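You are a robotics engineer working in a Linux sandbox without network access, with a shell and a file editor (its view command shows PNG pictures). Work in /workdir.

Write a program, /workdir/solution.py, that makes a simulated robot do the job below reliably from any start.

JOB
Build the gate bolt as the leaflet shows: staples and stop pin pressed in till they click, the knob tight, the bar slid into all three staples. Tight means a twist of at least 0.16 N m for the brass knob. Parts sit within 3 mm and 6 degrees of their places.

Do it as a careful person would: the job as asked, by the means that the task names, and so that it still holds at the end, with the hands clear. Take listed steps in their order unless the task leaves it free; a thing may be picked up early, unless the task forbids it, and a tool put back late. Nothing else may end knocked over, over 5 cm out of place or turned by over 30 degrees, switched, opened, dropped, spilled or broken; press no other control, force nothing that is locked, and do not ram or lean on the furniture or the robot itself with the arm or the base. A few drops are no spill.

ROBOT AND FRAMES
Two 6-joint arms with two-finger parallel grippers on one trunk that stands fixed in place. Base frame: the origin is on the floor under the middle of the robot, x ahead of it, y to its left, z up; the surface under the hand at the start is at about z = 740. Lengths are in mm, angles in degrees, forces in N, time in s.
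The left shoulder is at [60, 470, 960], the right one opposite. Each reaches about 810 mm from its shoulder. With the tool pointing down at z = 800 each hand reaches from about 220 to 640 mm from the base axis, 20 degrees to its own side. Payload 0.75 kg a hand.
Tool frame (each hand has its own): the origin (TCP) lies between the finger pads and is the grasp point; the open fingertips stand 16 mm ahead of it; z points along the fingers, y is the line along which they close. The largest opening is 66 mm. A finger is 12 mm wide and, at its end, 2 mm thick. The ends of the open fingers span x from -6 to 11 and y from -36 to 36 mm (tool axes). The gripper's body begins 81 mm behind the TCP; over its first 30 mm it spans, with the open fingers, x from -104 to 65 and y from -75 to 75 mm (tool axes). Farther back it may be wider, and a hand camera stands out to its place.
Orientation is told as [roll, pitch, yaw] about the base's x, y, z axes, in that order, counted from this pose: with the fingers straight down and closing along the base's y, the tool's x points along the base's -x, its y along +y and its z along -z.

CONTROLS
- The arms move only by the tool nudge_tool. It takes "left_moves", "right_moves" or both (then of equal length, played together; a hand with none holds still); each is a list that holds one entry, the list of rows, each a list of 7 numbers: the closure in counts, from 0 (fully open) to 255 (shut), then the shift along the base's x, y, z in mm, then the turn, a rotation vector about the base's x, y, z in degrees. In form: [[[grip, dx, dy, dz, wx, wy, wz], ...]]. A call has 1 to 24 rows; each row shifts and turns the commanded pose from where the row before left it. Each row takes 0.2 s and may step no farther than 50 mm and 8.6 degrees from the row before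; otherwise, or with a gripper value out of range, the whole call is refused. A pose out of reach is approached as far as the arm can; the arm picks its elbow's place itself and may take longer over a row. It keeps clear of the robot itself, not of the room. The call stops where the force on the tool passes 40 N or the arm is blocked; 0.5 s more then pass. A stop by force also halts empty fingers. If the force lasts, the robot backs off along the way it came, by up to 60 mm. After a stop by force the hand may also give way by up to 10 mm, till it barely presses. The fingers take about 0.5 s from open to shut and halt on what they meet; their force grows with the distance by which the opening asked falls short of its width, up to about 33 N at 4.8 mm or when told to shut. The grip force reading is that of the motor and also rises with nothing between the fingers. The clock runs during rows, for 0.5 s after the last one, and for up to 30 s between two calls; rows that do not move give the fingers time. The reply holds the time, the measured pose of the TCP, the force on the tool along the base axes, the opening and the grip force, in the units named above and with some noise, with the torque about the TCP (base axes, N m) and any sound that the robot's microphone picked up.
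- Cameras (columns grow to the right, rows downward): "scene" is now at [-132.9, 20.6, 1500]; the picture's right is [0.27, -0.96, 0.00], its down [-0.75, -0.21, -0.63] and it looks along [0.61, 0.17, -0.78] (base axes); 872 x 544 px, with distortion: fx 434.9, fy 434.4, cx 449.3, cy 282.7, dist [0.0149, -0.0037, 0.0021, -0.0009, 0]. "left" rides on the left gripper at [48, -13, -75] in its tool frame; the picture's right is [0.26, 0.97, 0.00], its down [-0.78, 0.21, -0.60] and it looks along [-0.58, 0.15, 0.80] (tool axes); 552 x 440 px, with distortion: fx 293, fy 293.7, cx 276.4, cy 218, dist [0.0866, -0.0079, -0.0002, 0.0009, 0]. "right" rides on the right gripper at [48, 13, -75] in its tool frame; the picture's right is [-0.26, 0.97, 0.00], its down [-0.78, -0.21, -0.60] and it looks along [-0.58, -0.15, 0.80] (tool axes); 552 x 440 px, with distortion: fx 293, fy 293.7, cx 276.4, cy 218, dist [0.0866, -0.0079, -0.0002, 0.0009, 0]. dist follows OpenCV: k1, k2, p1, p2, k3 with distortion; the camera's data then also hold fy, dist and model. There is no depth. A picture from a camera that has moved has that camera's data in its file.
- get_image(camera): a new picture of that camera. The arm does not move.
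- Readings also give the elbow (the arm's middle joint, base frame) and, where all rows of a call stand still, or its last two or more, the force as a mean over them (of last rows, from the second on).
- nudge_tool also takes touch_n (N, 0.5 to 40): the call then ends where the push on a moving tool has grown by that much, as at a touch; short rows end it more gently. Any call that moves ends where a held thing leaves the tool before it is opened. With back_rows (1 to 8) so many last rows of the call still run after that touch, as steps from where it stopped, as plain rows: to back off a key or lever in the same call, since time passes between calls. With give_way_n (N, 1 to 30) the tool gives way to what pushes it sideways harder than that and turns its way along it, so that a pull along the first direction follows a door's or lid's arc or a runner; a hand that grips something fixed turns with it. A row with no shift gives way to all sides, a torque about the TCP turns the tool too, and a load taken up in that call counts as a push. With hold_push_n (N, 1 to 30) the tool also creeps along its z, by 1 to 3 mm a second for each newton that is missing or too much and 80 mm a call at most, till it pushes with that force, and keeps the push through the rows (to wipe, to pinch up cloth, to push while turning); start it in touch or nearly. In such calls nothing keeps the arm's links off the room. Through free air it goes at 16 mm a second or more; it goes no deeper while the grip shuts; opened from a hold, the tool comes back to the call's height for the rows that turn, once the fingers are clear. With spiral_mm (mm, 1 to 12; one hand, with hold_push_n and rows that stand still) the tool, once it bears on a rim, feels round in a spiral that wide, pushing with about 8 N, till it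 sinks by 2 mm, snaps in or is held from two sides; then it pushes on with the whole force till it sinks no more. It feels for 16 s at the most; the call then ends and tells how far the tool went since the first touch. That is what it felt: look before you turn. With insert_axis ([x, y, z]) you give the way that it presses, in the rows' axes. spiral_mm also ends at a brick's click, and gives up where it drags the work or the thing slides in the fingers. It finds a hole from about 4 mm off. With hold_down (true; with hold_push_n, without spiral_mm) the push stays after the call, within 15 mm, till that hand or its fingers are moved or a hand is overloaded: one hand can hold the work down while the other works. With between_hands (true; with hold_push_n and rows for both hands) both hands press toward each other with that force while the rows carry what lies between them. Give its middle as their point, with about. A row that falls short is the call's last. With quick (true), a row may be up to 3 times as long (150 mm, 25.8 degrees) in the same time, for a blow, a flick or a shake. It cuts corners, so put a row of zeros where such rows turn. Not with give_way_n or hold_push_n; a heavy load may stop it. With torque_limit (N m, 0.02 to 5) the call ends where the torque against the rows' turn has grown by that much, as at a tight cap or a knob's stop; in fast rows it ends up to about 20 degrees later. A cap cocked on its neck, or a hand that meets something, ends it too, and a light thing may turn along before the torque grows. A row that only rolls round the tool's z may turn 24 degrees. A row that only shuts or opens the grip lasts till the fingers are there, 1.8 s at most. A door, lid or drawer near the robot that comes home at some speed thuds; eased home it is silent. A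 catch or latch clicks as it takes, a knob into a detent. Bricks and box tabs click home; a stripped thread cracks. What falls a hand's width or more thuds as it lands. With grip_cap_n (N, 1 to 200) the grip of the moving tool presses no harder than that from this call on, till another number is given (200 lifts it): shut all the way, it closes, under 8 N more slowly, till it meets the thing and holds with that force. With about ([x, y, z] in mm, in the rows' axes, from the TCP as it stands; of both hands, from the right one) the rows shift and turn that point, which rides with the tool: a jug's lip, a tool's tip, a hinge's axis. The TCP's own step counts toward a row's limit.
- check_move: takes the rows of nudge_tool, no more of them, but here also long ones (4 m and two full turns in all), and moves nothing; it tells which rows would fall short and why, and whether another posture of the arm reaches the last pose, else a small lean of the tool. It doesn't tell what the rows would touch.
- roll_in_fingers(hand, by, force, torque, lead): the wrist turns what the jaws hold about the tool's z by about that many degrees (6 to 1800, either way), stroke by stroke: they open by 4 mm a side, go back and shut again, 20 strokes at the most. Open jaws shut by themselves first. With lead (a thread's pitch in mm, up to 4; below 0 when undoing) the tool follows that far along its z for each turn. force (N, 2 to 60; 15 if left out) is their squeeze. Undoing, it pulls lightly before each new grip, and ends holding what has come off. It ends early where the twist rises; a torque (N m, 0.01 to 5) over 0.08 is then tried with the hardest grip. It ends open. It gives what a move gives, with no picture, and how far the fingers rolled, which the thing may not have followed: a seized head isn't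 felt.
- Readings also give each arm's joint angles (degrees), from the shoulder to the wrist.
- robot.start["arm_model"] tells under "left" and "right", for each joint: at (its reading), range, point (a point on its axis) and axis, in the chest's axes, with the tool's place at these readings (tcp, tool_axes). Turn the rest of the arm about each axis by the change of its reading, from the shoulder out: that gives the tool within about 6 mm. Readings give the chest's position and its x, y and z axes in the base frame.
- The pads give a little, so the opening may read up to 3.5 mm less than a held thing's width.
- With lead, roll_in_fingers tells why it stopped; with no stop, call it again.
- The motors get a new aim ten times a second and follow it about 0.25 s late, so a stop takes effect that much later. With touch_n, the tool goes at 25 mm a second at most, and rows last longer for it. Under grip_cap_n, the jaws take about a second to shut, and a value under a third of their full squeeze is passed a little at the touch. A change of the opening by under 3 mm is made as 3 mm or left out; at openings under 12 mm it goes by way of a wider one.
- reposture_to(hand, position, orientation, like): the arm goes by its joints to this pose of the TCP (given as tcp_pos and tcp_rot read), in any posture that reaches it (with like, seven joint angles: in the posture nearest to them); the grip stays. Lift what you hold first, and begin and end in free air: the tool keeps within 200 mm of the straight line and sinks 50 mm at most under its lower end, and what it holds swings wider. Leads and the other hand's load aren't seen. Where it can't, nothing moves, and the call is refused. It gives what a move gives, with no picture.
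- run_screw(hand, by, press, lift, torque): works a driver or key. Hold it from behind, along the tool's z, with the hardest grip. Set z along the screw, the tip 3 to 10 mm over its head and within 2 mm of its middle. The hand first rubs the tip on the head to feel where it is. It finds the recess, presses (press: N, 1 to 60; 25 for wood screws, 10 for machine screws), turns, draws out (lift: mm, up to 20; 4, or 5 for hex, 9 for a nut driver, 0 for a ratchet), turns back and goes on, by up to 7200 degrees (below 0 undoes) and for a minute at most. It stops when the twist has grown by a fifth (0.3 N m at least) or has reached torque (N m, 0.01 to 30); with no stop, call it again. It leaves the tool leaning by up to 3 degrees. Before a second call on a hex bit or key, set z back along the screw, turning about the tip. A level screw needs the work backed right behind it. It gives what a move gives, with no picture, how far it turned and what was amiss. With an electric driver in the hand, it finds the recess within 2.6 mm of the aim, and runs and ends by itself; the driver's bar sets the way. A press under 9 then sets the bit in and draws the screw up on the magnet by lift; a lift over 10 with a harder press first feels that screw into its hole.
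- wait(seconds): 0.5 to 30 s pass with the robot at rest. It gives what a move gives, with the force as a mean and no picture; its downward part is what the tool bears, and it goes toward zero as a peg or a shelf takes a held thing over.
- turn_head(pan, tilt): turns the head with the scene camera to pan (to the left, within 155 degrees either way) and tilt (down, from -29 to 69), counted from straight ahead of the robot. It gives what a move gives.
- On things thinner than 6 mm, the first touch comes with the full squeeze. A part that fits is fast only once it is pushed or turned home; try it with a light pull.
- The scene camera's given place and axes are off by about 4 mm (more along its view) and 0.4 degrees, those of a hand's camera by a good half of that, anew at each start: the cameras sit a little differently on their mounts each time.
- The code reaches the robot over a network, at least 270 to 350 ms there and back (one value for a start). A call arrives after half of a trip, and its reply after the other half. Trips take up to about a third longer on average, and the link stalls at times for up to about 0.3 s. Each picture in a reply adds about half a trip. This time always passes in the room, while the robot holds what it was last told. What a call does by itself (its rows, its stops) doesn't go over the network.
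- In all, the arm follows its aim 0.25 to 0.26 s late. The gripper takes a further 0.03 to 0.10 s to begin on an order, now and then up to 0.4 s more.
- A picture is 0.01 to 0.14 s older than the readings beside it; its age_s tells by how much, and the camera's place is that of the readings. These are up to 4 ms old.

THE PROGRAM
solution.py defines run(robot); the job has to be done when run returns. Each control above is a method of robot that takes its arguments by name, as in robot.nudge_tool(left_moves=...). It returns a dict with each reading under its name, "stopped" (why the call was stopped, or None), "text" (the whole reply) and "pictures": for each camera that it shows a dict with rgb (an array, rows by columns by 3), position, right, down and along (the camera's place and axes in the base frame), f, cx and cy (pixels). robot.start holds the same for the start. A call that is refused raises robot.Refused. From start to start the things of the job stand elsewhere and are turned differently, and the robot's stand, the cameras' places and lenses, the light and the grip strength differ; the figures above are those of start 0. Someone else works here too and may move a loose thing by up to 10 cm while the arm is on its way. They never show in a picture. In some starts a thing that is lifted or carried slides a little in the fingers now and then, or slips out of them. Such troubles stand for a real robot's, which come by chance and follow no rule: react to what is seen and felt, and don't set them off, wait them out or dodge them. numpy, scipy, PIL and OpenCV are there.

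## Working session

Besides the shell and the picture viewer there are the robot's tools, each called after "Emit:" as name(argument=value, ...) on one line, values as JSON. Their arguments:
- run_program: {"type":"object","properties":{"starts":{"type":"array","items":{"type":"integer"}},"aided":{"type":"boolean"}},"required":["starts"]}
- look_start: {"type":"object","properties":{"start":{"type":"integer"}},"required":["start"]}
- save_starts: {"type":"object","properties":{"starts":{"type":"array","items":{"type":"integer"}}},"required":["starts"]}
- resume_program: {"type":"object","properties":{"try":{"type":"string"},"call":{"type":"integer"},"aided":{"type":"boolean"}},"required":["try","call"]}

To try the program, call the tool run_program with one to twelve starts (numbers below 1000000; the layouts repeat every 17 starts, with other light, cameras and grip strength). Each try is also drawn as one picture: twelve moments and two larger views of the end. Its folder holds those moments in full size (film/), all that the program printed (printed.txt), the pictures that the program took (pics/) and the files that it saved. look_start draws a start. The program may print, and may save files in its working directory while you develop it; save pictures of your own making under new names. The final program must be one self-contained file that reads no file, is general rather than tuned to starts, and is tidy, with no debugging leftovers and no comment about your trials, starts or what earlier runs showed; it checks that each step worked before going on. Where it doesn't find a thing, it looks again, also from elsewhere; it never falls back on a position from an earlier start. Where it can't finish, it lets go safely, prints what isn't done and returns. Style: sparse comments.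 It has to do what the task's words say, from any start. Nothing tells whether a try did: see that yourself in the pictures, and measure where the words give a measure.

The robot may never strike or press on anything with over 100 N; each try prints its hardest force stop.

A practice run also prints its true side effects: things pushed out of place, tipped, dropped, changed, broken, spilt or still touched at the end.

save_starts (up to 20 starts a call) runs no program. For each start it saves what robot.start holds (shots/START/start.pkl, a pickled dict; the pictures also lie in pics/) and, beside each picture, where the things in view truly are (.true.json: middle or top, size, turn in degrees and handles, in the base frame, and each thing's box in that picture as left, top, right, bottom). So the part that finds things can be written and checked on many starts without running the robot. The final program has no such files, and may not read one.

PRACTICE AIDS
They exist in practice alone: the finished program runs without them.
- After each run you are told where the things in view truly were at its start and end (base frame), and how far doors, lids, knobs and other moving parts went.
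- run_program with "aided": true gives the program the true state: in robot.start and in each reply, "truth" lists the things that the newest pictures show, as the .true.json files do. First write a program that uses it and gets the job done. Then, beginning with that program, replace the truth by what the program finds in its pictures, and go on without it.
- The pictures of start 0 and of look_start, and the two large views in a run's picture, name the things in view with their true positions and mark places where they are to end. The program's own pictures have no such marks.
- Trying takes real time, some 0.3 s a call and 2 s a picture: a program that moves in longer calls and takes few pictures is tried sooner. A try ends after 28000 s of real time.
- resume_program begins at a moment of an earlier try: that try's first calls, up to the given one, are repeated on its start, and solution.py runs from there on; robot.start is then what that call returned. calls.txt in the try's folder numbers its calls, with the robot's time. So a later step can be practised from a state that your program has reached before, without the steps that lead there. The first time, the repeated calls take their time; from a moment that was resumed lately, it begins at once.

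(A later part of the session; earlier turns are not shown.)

```bash
cd /workdir; wc -l src/*.py dev.py; cat src/a_geom.py src/b_shapes.py
```

```text
  143 src/a_geom.py
   68 src/b_shapes.py
  193 src/c_vision.py
   85 src/d_calib.py
  212 src/e_arm.py
  129 src/f_room.py
  116 src/h_find.py
  166 src/i_survey.py
  211 src/j_job.py
  160 dev.py
 1483 total
import collections
import copy
import functools
import itertools
import math

import cv2
import numpy as np
from numpy.linalg import inv, norm, solve
from scipy.spatial.transform import Rotation

RAD = np.pi / 180
EX, EY, EZ = np.eye(3)
TABLE = 740.0


# Poses are 4x4 matrices; lengths in mm, angles in degrees.

def rot(v):
    return cv2.Rodrigues(np.asarray(v, float) * RAD)[0]


def rotvec(R):
    s = np.array([R[2, 1] - R[1, 2], R[0, 2] - R[2, 0], R[1, 0] - R[0, 1]]) / 2
    c, n = (R[0, 0] + R[1, 1] + R[2, 2] - 1) / 2, norm(s)
    if c < -0.99:
        return Rotation.from_matrix(R[:3, :3]).as_rotvec() / RAD
    return s * (np.arctan2(n, c) / n if n > 1e-12 else 1) / RAD


def pose(p=(0, 0, 0), r=(0, 0, 0)):
    M = np.eye(4)
    M[:3, :3] = r if np.ndim(r) == 2 else rot(r)
    M[:3, 3] = p
    return M


def turn(x=0, y=0, z=0):
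    return pose(r=(x, y, z))


def shift(x=0, y=0, z=0):
    return pose((x, y, z))


def twist(x):
    return pose(x[:3], x[3:])


def untwist(M):
    return np.r_[M[:3, 3], rotvec(M)]


def apply(M, X):
    return np.asarray(X, float) @ M[:3, :3].T + M[:3, 3]


def skew(v):
    return np.array([[0, -v[2], v[1]], [v[2], 0, -v[0]], [-v[1], v[0], 0]])


def adjoint(M):
    A = np.zeros((6, 6))
    A[:3, :3] = A[3:, 3:] = M[:3, :3]
    A[:3, 3:] = skew(M[:3, 3]) @ M[:3, :3] * RAD
    return A


def heading(v):
    return np.arctan2(v[1], v[0]) / RAD


def wrap(a, period=360):
    return (a + period / 2) % period - period / 2


def angle(a, b):
    return np.arccos(np.clip(a @ b / norm(a) / norm(b), -1, 1)) / RAD


def gap(A, B):
    return norm(A[:3, 3] - B[:3, 3]), norm(rotvec(A[:3, :3].T @ B[:3, :3]))


def between(A, B, t):
    return pose(A[:3, 3] + t * (B[:3, 3] - A[:3, 3]), rot(t * rotvec(B[:3, :3] @ A[:3, :3].T)) @ A[:3, :3])


SIDE = {'left': -1, 'right': 1}
DOWN = turn(y=180)
UPPER, FORE, HAND = np.hypot(60, 300), 300.0, 199.7
CRANK = np.arctan2(60, 300) / RAD
FLANGE = pose((HAND, 0, 0), (0, 90, 0))
MOUNT = {'left': twist([47.7, -12.6, -75.25, -31.15, -23.99, 72.42]),
         'right': twist([47.7, 12.6, -75.25, -25.68, -33.36, 100.8])}


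def shoulder(hand):
    return np.array([60, -470.0 * SIDE[hand], 960])


def forward(hand, q):
    """The tool's pose, and the point and axis of each joint."""
    s = SIDE[hand]
    M, points, axes = np.eye(4), [], []
    links = (shoulder(hand), (0, 0, 0), (60, 0, 300), (FORE, 0, 0), (0, 0, 0), (0, 0, 0))
    for link, axis, a in zip(links, (s * EZ, EY, EY, s * EX, EY, s * EX), q - np.array([0, 0, 90, 0, 0, 0])):
        M = M @ pose(link, axis * a)
        points.append(M[:3, 3])
        axes.append(M[:3, :3] @ axis)
    return M @ FLANGE, np.array(points), np.array(axes)


def jacobian(hand, q):
    M, points, axes = forward(hand, q)
    return np.c_[np.cross(axes, M[:3, 3] - points) * RAD, axes].T


def inverse(hand, M):
    s = SIDE[hand]
    (xx, yx, zx, px), (xy, yy, zy, py), (xz, yz, zz, pz) = M[:3].tolist()
    wx, wy, wz = px - HAND * zx - 60, py - HAND * zy + 470 * s, pz - HAND * zz - 960
    d = math.hypot(wx, wy, wz)
    if not 60 < d < UPPER + FORE:
        return None
    waist = math.atan2(wy, wx)
    lift = math.asin(wz / d) + math.acos((UPPER ** 2 + d * d - FORE ** 2) / (2 * UPPER * d))
    elbow = math.pi - math.acos((UPPER ** 2 + FORE ** 2 - d * d) / (2 * UPPER * FORE))
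    cw, sw, cp, sp = math.cos(waist), math.sin(waist), math.cos(elbow - lift), math.sin(elbow - lift)
    along = lambda x, y, z: cp * (cw * x + sw * y) - sp * z
    roll = math.atan2(cw * zy - sw * zx, -sp * (cw * zx + sw * zy) - cp * zz)
    return np.array([s * waist, (90 - CRANK) * RAD - lift, elbow + CRANK * RAD, s * roll,
                     math.acos(max(-1, min(1, along(zx, zy, zz)))), s * math.atan2(along(yx, yy, yz), -along(xx, xy, xz))]) / RAD


def joints_at(hand, M, q):
    """The joint angles near q that give the pose M."""
    scale = np.array([1, 1, 1, 3, 3, 3])
    for _ in range(3):
        A, J = forward(hand, q)[0], jacobian(hand, q) * scale[:, None]
        miss = np.r_[M[:3, 3] - A[:3, 3], rotvec(M[:3, :3] @ A[:3, :3].T)] * scale
        q = q + solve(J.T @ J + 0.01 * np.eye(6), J.T @ miss)
    return q


# A shape is a list of convex pieces: (corner points, material).

def box(x0, x1, y0, y1, z0, z1):
    return np.array(list(itertools.product((x0, x1), (y0, y1), (z0, z1))), float)


def lathe(x, y, profile, n=16):
    a = np.arange(n) * 2 * np.pi / n
    return np.array([[x + r * np.cos(t), y + r * np.sin(t), z] for r, z in profile for t in a])


def placed(shape, M):
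    return [(apply(M, X), material) for X, material in shape]


def plate(half, peg_x, leg_xs):
    slab = np.concatenate([lathe(x, y, [(5, 0), (5, 5)]) for x in (5 - half, half - 5) for y in (-22, 22)])
    return ([(slab, 'metal')] + [(lathe(x, y, [(3.35, 5)]), 'hole') for x in (-peg_x, peg_x) for y in (-PEG_Y, PEG_Y)]
            + [(lathe(x, y, [(3.1, 5)]), 'hole') for x in leg_xs for y in (-LEG_Y, LEG_Y)])


BOARD_H = 28.0
PIN_X, STAPLE_X, LEG_Y = -125.0, (-55.0, 35.0, 102.0), 12.6
PEG_X, PEG_Y = (-73.0, 53.0, 85.0, 119.0), 19.0
BOARD = ([(box(-150, 150, -58, 58, -26.8, 0), 'wood'), (lathe(PIN_X, 0, [(3.1, 0)]), 'hole')]
         + [(lathe(x, y, [(2.62, 0)]), 'hole') for x in STAPLE_X for y in (-LEG_Y, LEG_Y)]
         + [(lathe(x, y, [(3, 0), (3, 4.7), (1.3, 8.6)]), 'metal') for x in PEG_X for y in (-PEG_Y, PEG_Y)])
BACK, KEEPER = plate(75, 63, (-45, 45)), plate(26, 17, (0,))
BAR_X, BORE_X = 20.0, -18.0
BAR = [(np.r_[box(-95, 87, -9, 9, 6, 6), box(95, 95, -5.5, 5.5, 3.2, 3.2)], 'steel'), (lathe(BORE_X, 0, [(3.8, 6)]), 'hole'),
       (box(-95, 87, -9, 9, -6, 6), 'unseen'), (box(87, 95, -5.5, 5.5, -3.2, 3.2), 'unseen')]
STAPLE = ([(np.r_[box(-7, 7, -16, 16, 13.2, 15.4), box(-7, 7, -12, 12, 18.2, 18.2)], 'metal')]
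          + [(box(-7, 7, 10 * s, 16 * s, 0, 13.2), 'metal') for s in (1, -1)]
          + [(lathe(0, y, [(2.33, 0), (2.33, -13.6), (1.2, -16)]), 'metal') for y in (-LEG_Y, LEG_Y)])
KNOB = [(lathe(0, 0, [(3.5, 32.6), (9.2, 30.9), (13.4, 25.9), (13.4, 16.2), (5.6, 10)], 24), 'brass'),
        (lathe(0, 0, [(5.6, 10), (5.6, 5)]), 'brass'), (lathe(0, 0, [(5.6, 5), (7.8, 2.3), (7.8, 0)]), 'brass'),
        (lathe(0, 0, [(2.85, 0), (2.85, -7)]), 'metal')]
PIN = [(lathe(0, 0, [(5, 22), (8, 18.5), (8, 0)]), 'metal'), (lathe(0, 0, [(2.85, 0), (2.85, -9.5), (1.4, -12)]), 'metal')]
REST = ([(box(-108, 108, y - 6, y + 6, 0, 14), 'wood') for y in (-56, -15, 15, 56)]
        + [(box(x - 8, x + 8, -56, 56, 0, 5), 'wood') for x in (-60, 60)])
RACK = ([(box(-120, 120, -28, 28, 0, 24), 'wood'), (lathe(50, 0, [(3.9, 24)]), 'hole'), (lathe(98, 0, [(5, 24)]), 'hole')]
        + [(lathe(x, y, [(3.55, 24)]), 'hole') for x in (-95, -45, 5) for y in (-LEG_Y, LEG_Y)])

# The gripper, in the tool's frame. TIP lies between the ends of the fingers.
TIP = np.array([3.5, 0, 16.2])
BLADE = np.r_[box(-1.4, 8.4, -0.1, 2, 16.2, 16.2), box(-24.7, -24.7, 6.4, 27.6, -48, -48), box(20, 20, 7.2, 27.6, -42, -42)]
PUSHER = np.array([[-1.4, 0, 16.2], [8.4, 0, 16.2], [-4.1, 0, 8.7], [9.9, 0, 8.7]])
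KNUCKLE = np.r_[lathe(17.3, -50.5, [(10.9, 8.2), (10.9, 25.5)])[:, [0, 2, 1]], box(-28, 20, 7, 25.5, -70, -48)]


def fingers(opening, pieces=(BLADE, KNUCKLE)):
    return [(X * [1, s, 1] + [0, s * opening / 2, 0], 'metal') for s in (1, -1) for X in pieces]


def lattice(x0, x1, y0, y1, z0, z1, step=16):
    axes = [np.linspace(a, b, int(np.ceil((b - a) / step)) + 1) for a, b in ((x0, x1), (y0, y1), (z0, z1))]
    X = np.array(list(itertools.product(*axes)))
    return X[((X == X.min(0)) | (X == X.max(0))).any(1)]


BODY = np.concatenate([lattice(-24, 24, -75, 75, -100, -72), lattice(-38, 32, -36, 36, -140, -84, 24), lattice(-34, 34, -34, 34, -240, -150, 34)]
                      + [lattice(x, x, -27, 27, z, z) for x, z in ((38, -78), (52, -70), (65, -82), (52, -95), (-55, -100),
                                                                   (-70, -92), (-85, -84), (-104, -96), (-104, -112), (-80, -135))])
FINGER = np.concatenate([BLADE[[0, 2, 4, 6]] + (BLADE[[8, 10, 16, 18]] - BLADE[[0, 2, 4, 6]]) * t for t in (0, 0.08, 0.17, 0.3, 0.45, 0.6, 0.8, 1)]
                        + [box(-27, 28, 8, 26, -56, -56)[::2]])
FINGER = np.r_[FINGER, (FINGER[1::4] + FINGER[3::4]) / 2]
```

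```bash
cd /workdir; cat src/c_vision.py src/d_calib.py
```

```text
UNMIX = inv(np.array([[-0.14, 0.33], [-0.17, -0.42]]))


class View:
    """A picture, its material maps and its camera. `eye` is the camera's pose in the frame that fits refer to."""

    def __init__(self, picture):
        self.rgb = picture['rgb']
        u, _, vt = np.linalg.svd(np.array([picture['right'], picture['down'], picture['along']], float).T)
        self.told = self.eye = pose(picture['position'], u @ vt)
        self.K = np.array([[picture['f'], 0, picture['cx']], [0, picture.get('fy', picture['f']), picture['cy']], [0, 0, 1]])
        self.dist = np.array(picture.get('dist', np.zeros(5)), float)
        self.size = self.rgb.shape[:2]
        self.hidden = np.zeros(self.size, np.uint8)
        image = cv2.GaussianBlur(self.rgb.astype(np.float32), (0, 0), 0.8)
        level = image.mean(2)
        dark, dim = np.percentile(level[::3, ::3], (2, 18))
        grey = image[level <= dim][::5]
        self.image = (image / np.median(grey / (grey.mean(1, keepdims=True) + 1e-3), 0)).astype(np.float32)
        log = np.log(np.maximum(self.image - 0.55 * dark, 0.2 * dark + 1))
        red, blue, light = log[..., 0] - log[..., 1], log[..., 2] - log[..., 1], log.mean(2)
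        green = np.clip(UNMIX[0, 0] * red + UNMIX[0, 1] * blue, 0, 1.2)
        wood = np.clip(UNMIX[1, 0] * red + UNMIX[1, 1] * blue, 0, 1.2)
        metal = np.clip(1 - green - wood, 0, 1)
        maps = {'green': green, 'wood': np.minimum(wood, 1), 'steel': metal, 'metal': metal - 0.6 * light,
                'hole': 0.4 * metal - 1.2 * light, 'brass': np.clip(-blue - 0.3, 0, 0.6) * 1.6, 'light': light}
        self.maps = {name: m.astype(np.float32) for name, m in maps.items()}

    def seen_from(self, eye):
        view = copy.copy(self)
        view.eye = eye
        return view

    def pixels(self, X):
        x, y = X[..., 0] / X[..., 2], X[..., 1] / X[..., 2]
        k1, k2, p1, p2, k3 = self.dist
        r = np.minimum(x * x + y * y, 3)
        f = 1 + r * (k1 + r * (k2 + r * k3))
        return np.stack([(x * f + 2 * p1 * x * y + p2 * (r + 2 * x * x)) * self.K[0, 0] + self.K[0, 2],
                         (y * f + 2 * p2 * x * y + p1 * (r + 2 * y * y)) * self.K[1, 1] + self.K[1, 2]], -1)

    def project(self, X):
        return self.pixels(apply(inv(self.eye), X))

    def on_level(self, uv, z):
        n = cv2.undistortPoints(np.array(uv, float).reshape(-1, 1, 2), self.K, self.dist)[:, 0]
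        rays = np.c_[n, np.ones(len(n))] @ self.eye[:3, :3].T
        return self.eye[:3, 3] + rays * ((z - self.eye[2, 3]) / rays[:, 2])[:, None]

    def rim(self, X, spacing=3.0):
        """Points along the outline of a convex piece: in the camera's frame, as pixels, and their outward normals."""
        X = apply(inv(self.eye), X)
        front = X[:, 2] >= 12
        if not front.any():
            return None
        if not front.all():
            a, b = X[front][:, None], X[~front][None]
            X = np.r_[X[front], (a + (b - a) * ((a[..., 2] - 12) / (a[..., 2] - b[..., 2]))[..., None]).reshape(-1, 3)]
        flat = X[:, :2] / X[:, 2:]
        hull = cv2.convexHull(flat.astype(np.float32), returnPoints=False)[:, 0]
        if len(hull) < 3:
            return None
        after = np.r_[hull[1:], hull[0]]
        length = norm(flat[after] - flat[hull], axis=1) * self.K[0, 0] + 1e-9
        ends = np.r_[0, np.cumsum(length)]
        count = int(np.clip(ends[-1] / spacing, 10, 900))
        along = (np.arange(count) + 0.5) * ends[-1] / count
        i = np.searchsorted(ends, along) - 1
        a, b, t = X[hull[i]], X[after[i]], (along - ends[i]) / length[i]
        t = t * a[:, 2] / (t * a[:, 2] + (1 - t) * b[:, 2])
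        points = a + (b - a) * t[:, None]
        uv = self.pixels(points)
        tangent = self.pixels(points + 0.002 * (b - a)) - uv
        tangent /= norm(tangent, axis=1, keepdims=True) + 1e-12
        return points, uv, tangent[:, ::-1] * [1, -1]

    def mask(self, shape, grow=0):
        mask = np.zeros(self.size, np.uint8)
        for X, _ in shape:
            rim = self.rim(X, 2.0)
            if rim:
                paint(mask, rim[1])
        return cv2.dilate(mask, np.ones((2 * grow + 1,) * 2, np.uint8)) if grow else mask

    def without(self, shape, grow=2):
        view = copy.copy(self)
        view.hidden = self.hidden | self.mask(shape, grow)
        return view

    def outline(self, shape, M):
        """The points of a shape's outline that can show as edges, and the piece that each belongs to."""
        rims = [(k, m, self.rim(apply(M, X), 6.0 if m == 'wood' else 3.0)) for k, (X, m) in enumerate(shape) if m != 'unseen']
        rims = [r for r in rims if r[2]]
        masks = {}
        for _, material, rim in rims:
            paint(masks.setdefault(material, np.zeros(self.size, np.uint8)), rim[1])
        found = [(np.zeros((0, 3)), np.zeros((0, 2)), np.zeros((0, 2)), np.zeros(0, int))]
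        for material, mask in masks.items():
            points, uv, normal, piece = map(np.concatenate, zip(*[(*rim, [k] * len(rim[0])) for k, m, rim in rims if m == material]))
            outside = uv + 2 * normal
            bad = covered(mask, outside) | covered(self.hidden, uv) | covered(self.hidden, outside)
            bad |= norm(points[:, :2], axis=1) > 1.25 * points[:, 2]
            solids = [X for X, m in shape if m not in (material, 'hole')]
            if solids:
                camera = inv(M) @ self.eye
                bad[~bad] = shaded(camera[:3, 3], apply(camera, points[~bad]), solids)
            found.append((points[~bad], uv[~bad], normal[~bad], piece[~bad]))
        return [np.concatenate(column) for column in zip(*found)]

    def edges(self, materials, uv, normal, reach):
        """How far along its normal each outline point finds its edge, and how strong that is."""
        step = 0.5 if reach < 8 else 1.0
        half = int(round(1.5 / step))
        pad = half + int(3 / step)
        along = np.arange(-int(reach / step) - pad, int(reach / step) + pad + 1) * step
        grid = uv[:, None] + normal[:, None] * along[:, None]
        profile = np.zeros(grid.shape[:2], np.float32)
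        for material in set(materials):
            profile[materials == material] = sample(self.maps[material], grid[materials == material])
        drop = profile[:, pad - half:-pad - half] - profile[:, pad + half:-pad + half]
        best = np.argmax(np.minimum(drop, 0.5 + 0.2 * drop) * np.exp(-0.5 * (along[pad:-pad] / reach) ** 2), 1)
        rows = np.arange(len(best))
        strength, best = drop[rows, best], best + pad
        if step == 1:
            return along[best], strength
        colour = sample(self.image, grid)[rows[:, None], best[:, None] + np.arange(-6, 7)]
        change = colour[:, 9:12].mean(1) - colour[:, 1:4].mean(1)
        slope = np.einsum('nkc,nc->nk', colour[:, 2:] - colour[:, :-2], change)
        k = np.argmax(slope[:, 1:-1] * np.exp(-0.5 * (np.arange(-4, 5) / 5) ** 2), 1) + 1
        a, b, c = slope[rows, k - 1], slope[rows, k], slope[rows, k + 1]
        return along[best] + step * (k - 5 + np.clip(0.5 * (a - c) / np.minimum(a - 2 * b + c, -1e-6), -1, 1)), strength


def sample(image, uv):
    uv = uv.astype(np.float32)
    return cv2.remap(image, uv[..., 0], uv[..., 1], cv2.INTER_LINEAR, borderMode=cv2.BORDER_REPLICATE)


def paint(mask, uv, value=1):
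    cv2.fillPoly(mask, [np.round(np.clip(uv, -3000, 3000) * 8).astype(np.int32)], value, shift=3)


def covered(mask, uv):
    height, width = mask.shape
    u, v = np.round(uv).astype(int).T
    return (u < 2) | (u > width - 3) | (v < 2) | (v > height - 3) | (mask[v.clip(0, height - 1), u.clip(0, width - 1)] > 0)


def shaded(eye, X, solids):
    """Which points lie behind or within one of the solids, each taken as a box."""
    lo, hi = np.array([S.min(0) for S in solids]) + 0.2, np.array([S.max(0) for S in solids]) - 0.2
    rate = 1 / (X - eye + 1e-9)[:, None]
    a, b = (lo - eye) * rate, (hi - eye) * rate
    return (np.minimum(a, b).max(2).clip(0) < np.maximum(a, b).min(2).clip(None, 1)).any(1)


def nudged(M, x):
    return pose(M[:3, 3] + x[:3], rot(x[3:]) @ M[:3, :3])


Fit = collections.namedtuple('Fit', 'pose score count weight detail')
WIDE, NEAR, FINE = (30, 20, 12, 7, 5, 3, 2), (12, 7, 5, 3, 2), (5, 3, 2)


def fit(views, shape, guess, spread, reaches=NEAR, start=None):
    """Aligns a shape's outline with the edges in the views. `spread` is the doubt about the guess: shifts, then turns."""
    M = guess if start is None else start
    prior = np.diag(1 / np.square(spread)) if np.ndim(spread) == 1 else inv(spread)
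    materials = np.array([material for _, material in shape])
    for reach in reaches:
        rows = []
        for view in views:
            points, uv, normal, piece = view.outline(shape, M)
            if len(points):
                pull = np.stack([((view.pixels(points + 0.01 * e) - uv) * normal).sum(1) * 100 for e in np.eye(3)], 1)
                pull = pull @ view.eye[:3, :3].T
                lever = apply(view.eye, points) - M[:3, 3]
                rows.append((np.c_[pull, np.cross(lever, pull) * RAD], *view.edges(materials[piece], uv, normal, reach), piece, points))
        if sum(len(row[1]) for row in rows) < 8:
            return Fit(M, 0.0, 0, np.zeros((6, 6)), None)
        J, offset, strength, piece, points = [np.concatenate(column) for column in zip(*rows)]
        trust = np.clip((strength - 0.08) / 0.25, 0, 1)
        moved, x = np.r_[M[:3, 3] - guess[:3, 3], rotvec(M[:3, :3] @ guess[:3, :3].T)], np.zeros(6)
        for scale in np.maximum(reach * np.array([1.5, 1, 0.6, 0.4, 0.4]), 0.8):
            w = trust / (1 + ((offset - J @ x) / scale) ** 2) ** 2 / max(scale, 1.5) ** 2
            weight = (J.T * w) @ J
            x = solve(weight + prior, (J.T * w) @ offset - prior @ moved)
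        M = nudged(M, x)
    miss = offset - J @ x
    return Fit(M, float(np.mean(trust * (abs(miss) < 1.2))), len(miss), weight,
               dict(J=J, miss=miss, w=w, piece=piece, points=points, good=trust * (abs(miss) < 1.2)))


ARM_DOUBT = np.array([1.5, 0.6, 0.7, 4, 2, 2.5] + [2, 2, 2.5, 0.3, 0.3, 0.3] + [3, 3, 3, 0.3, 0.3, 0.4])
HEAD_DOUBT = np.array([4, 4, 8, 0.5, 0.5, 0.5])
ON_TABLE = np.array([60, 60, 0.3, 0.05, 0.05, 20])
SIGHT_NOISE = np.diag([0.35, 0.35, 0.35, 0.08, 0.08, 0.08]) ** 2


class Calibration:
    """Joint zeros, camera mounts and arm bases, estimated together from all sightings of things that lie still."""

    def __init__(self):
        self.where = {'left': slice(0, 18), 'right': slice(18, 36), 'scene': slice(36, 42)}
        self.doubt = np.r_[ARM_DOUBT, ARM_DOUBT, HEAD_DOUBT]
        self.x = np.zeros(42)
        self.cov = np.diag(self.doubt ** 2)
        self.marks, self.sightings = [], []
        self.place_bases()

    def of(self, camera):
        return self.x[self.where[camera]]

    def place_bases(self):
        self.base = {hand: pose(shoulder(hand)) @ twist(self.of(hand)[12:]) @ pose(-shoulder(hand)) for hand in SIDE}
        self.unbase = {hand: inv(M) for hand, M in self.base.items()}

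    def mount(self, hand):
        return MOUNT[hand] @ twist(self.of(hand)[6:12])

    def eye(self, camera, state):
        """The camera's true pose for its joint angles or told pose, and how that twists with the calibration."""
        if camera == 'scene':
            E = state @ twist(self.of(camera))
            return E, adjoint(E)
        M, points, axes = forward(camera, state + self.of(camera)[:6])
        E = self.base[camera] @ M @ self.mount(camera)
        return E, np.c_[np.c_[np.cross(points, axes) * RAD, axes].T, adjoint(E), adjoint(pose(shoulder(camera)))]

    def new_mark(self, M):
        self.marks.append(M)
        self.x = np.r_[self.x, np.zeros(6)]
        self.doubt = np.r_[self.doubt, ON_TABLE]
        self.cov = np.block([[self.cov, np.zeros((len(self.cov), 6))], [np.zeros((6, len(self.cov))), np.diag(ON_TABLE ** 2)]])
        return len(self.marks) - 1

    def mark(self, k):
        return self.marks[k] @ twist(self.x[42 + 6 * k:48 + 6 * k])

    def link(self, camera, state, k):
        E, J = self.eye(camera, state)
        M = self.mark(k)
        row = np.zeros((6, len(self.x)))
        row[:, self.where[camera]] = -adjoint(inv(M)) @ J
        row[:, 42 + 6 * k:48 + 6 * k] = np.eye(6)
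        return inv(E) @ M, row

    def expect(self, view, k):
        """The covariance of where mark k appears in this view, as shifts and turns along the room's axes."""
        row = self.link(view.camera, view.state, k)[1]
        A = adjoint(pose(r=self.mark(k)[:3, :3]))
        return A @ (row @ self.cov @ row.T + SIGHT_NOISE) @ A.T

    def surprise(self, camera, state, k):
        row = self.link(camera, state, k)[1]
        return np.linalg.slogdet(np.eye(6) + solve(SIGHT_NOISE, row @ self.cov @ row.T))[1]

    def add(self, view, k, found):
        A = adjoint(pose(r=found.pose[:3, :3]))
        noise = inv(A.T @ found.weight @ A + 1e-6 * np.eye(6)) + SIGHT_NOISE
        self.sightings.append((view.camera, view.state, k, inv(view.eye) @ found.pose, inv(noise)))
        self.update()

    def update(self):
        for round_ in range(4):
            H = np.diag(1 / self.doubt ** 2)
            g = H @ self.x
            for camera, state, k, seen, weight in self.sightings:
                expected, row = self.link(camera, state, k)
                miss = untwist(inv(seen) @ expected)
                w = weight / (1 + miss @ weight @ miss / 25 if round_ > 1 else 1)
                H += row.T @ w @ row
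                g += row.T @ w @ miss
            self.cov = inv(H)
            self.x = self.x - self.cov @ g
            self.place_bases()
```

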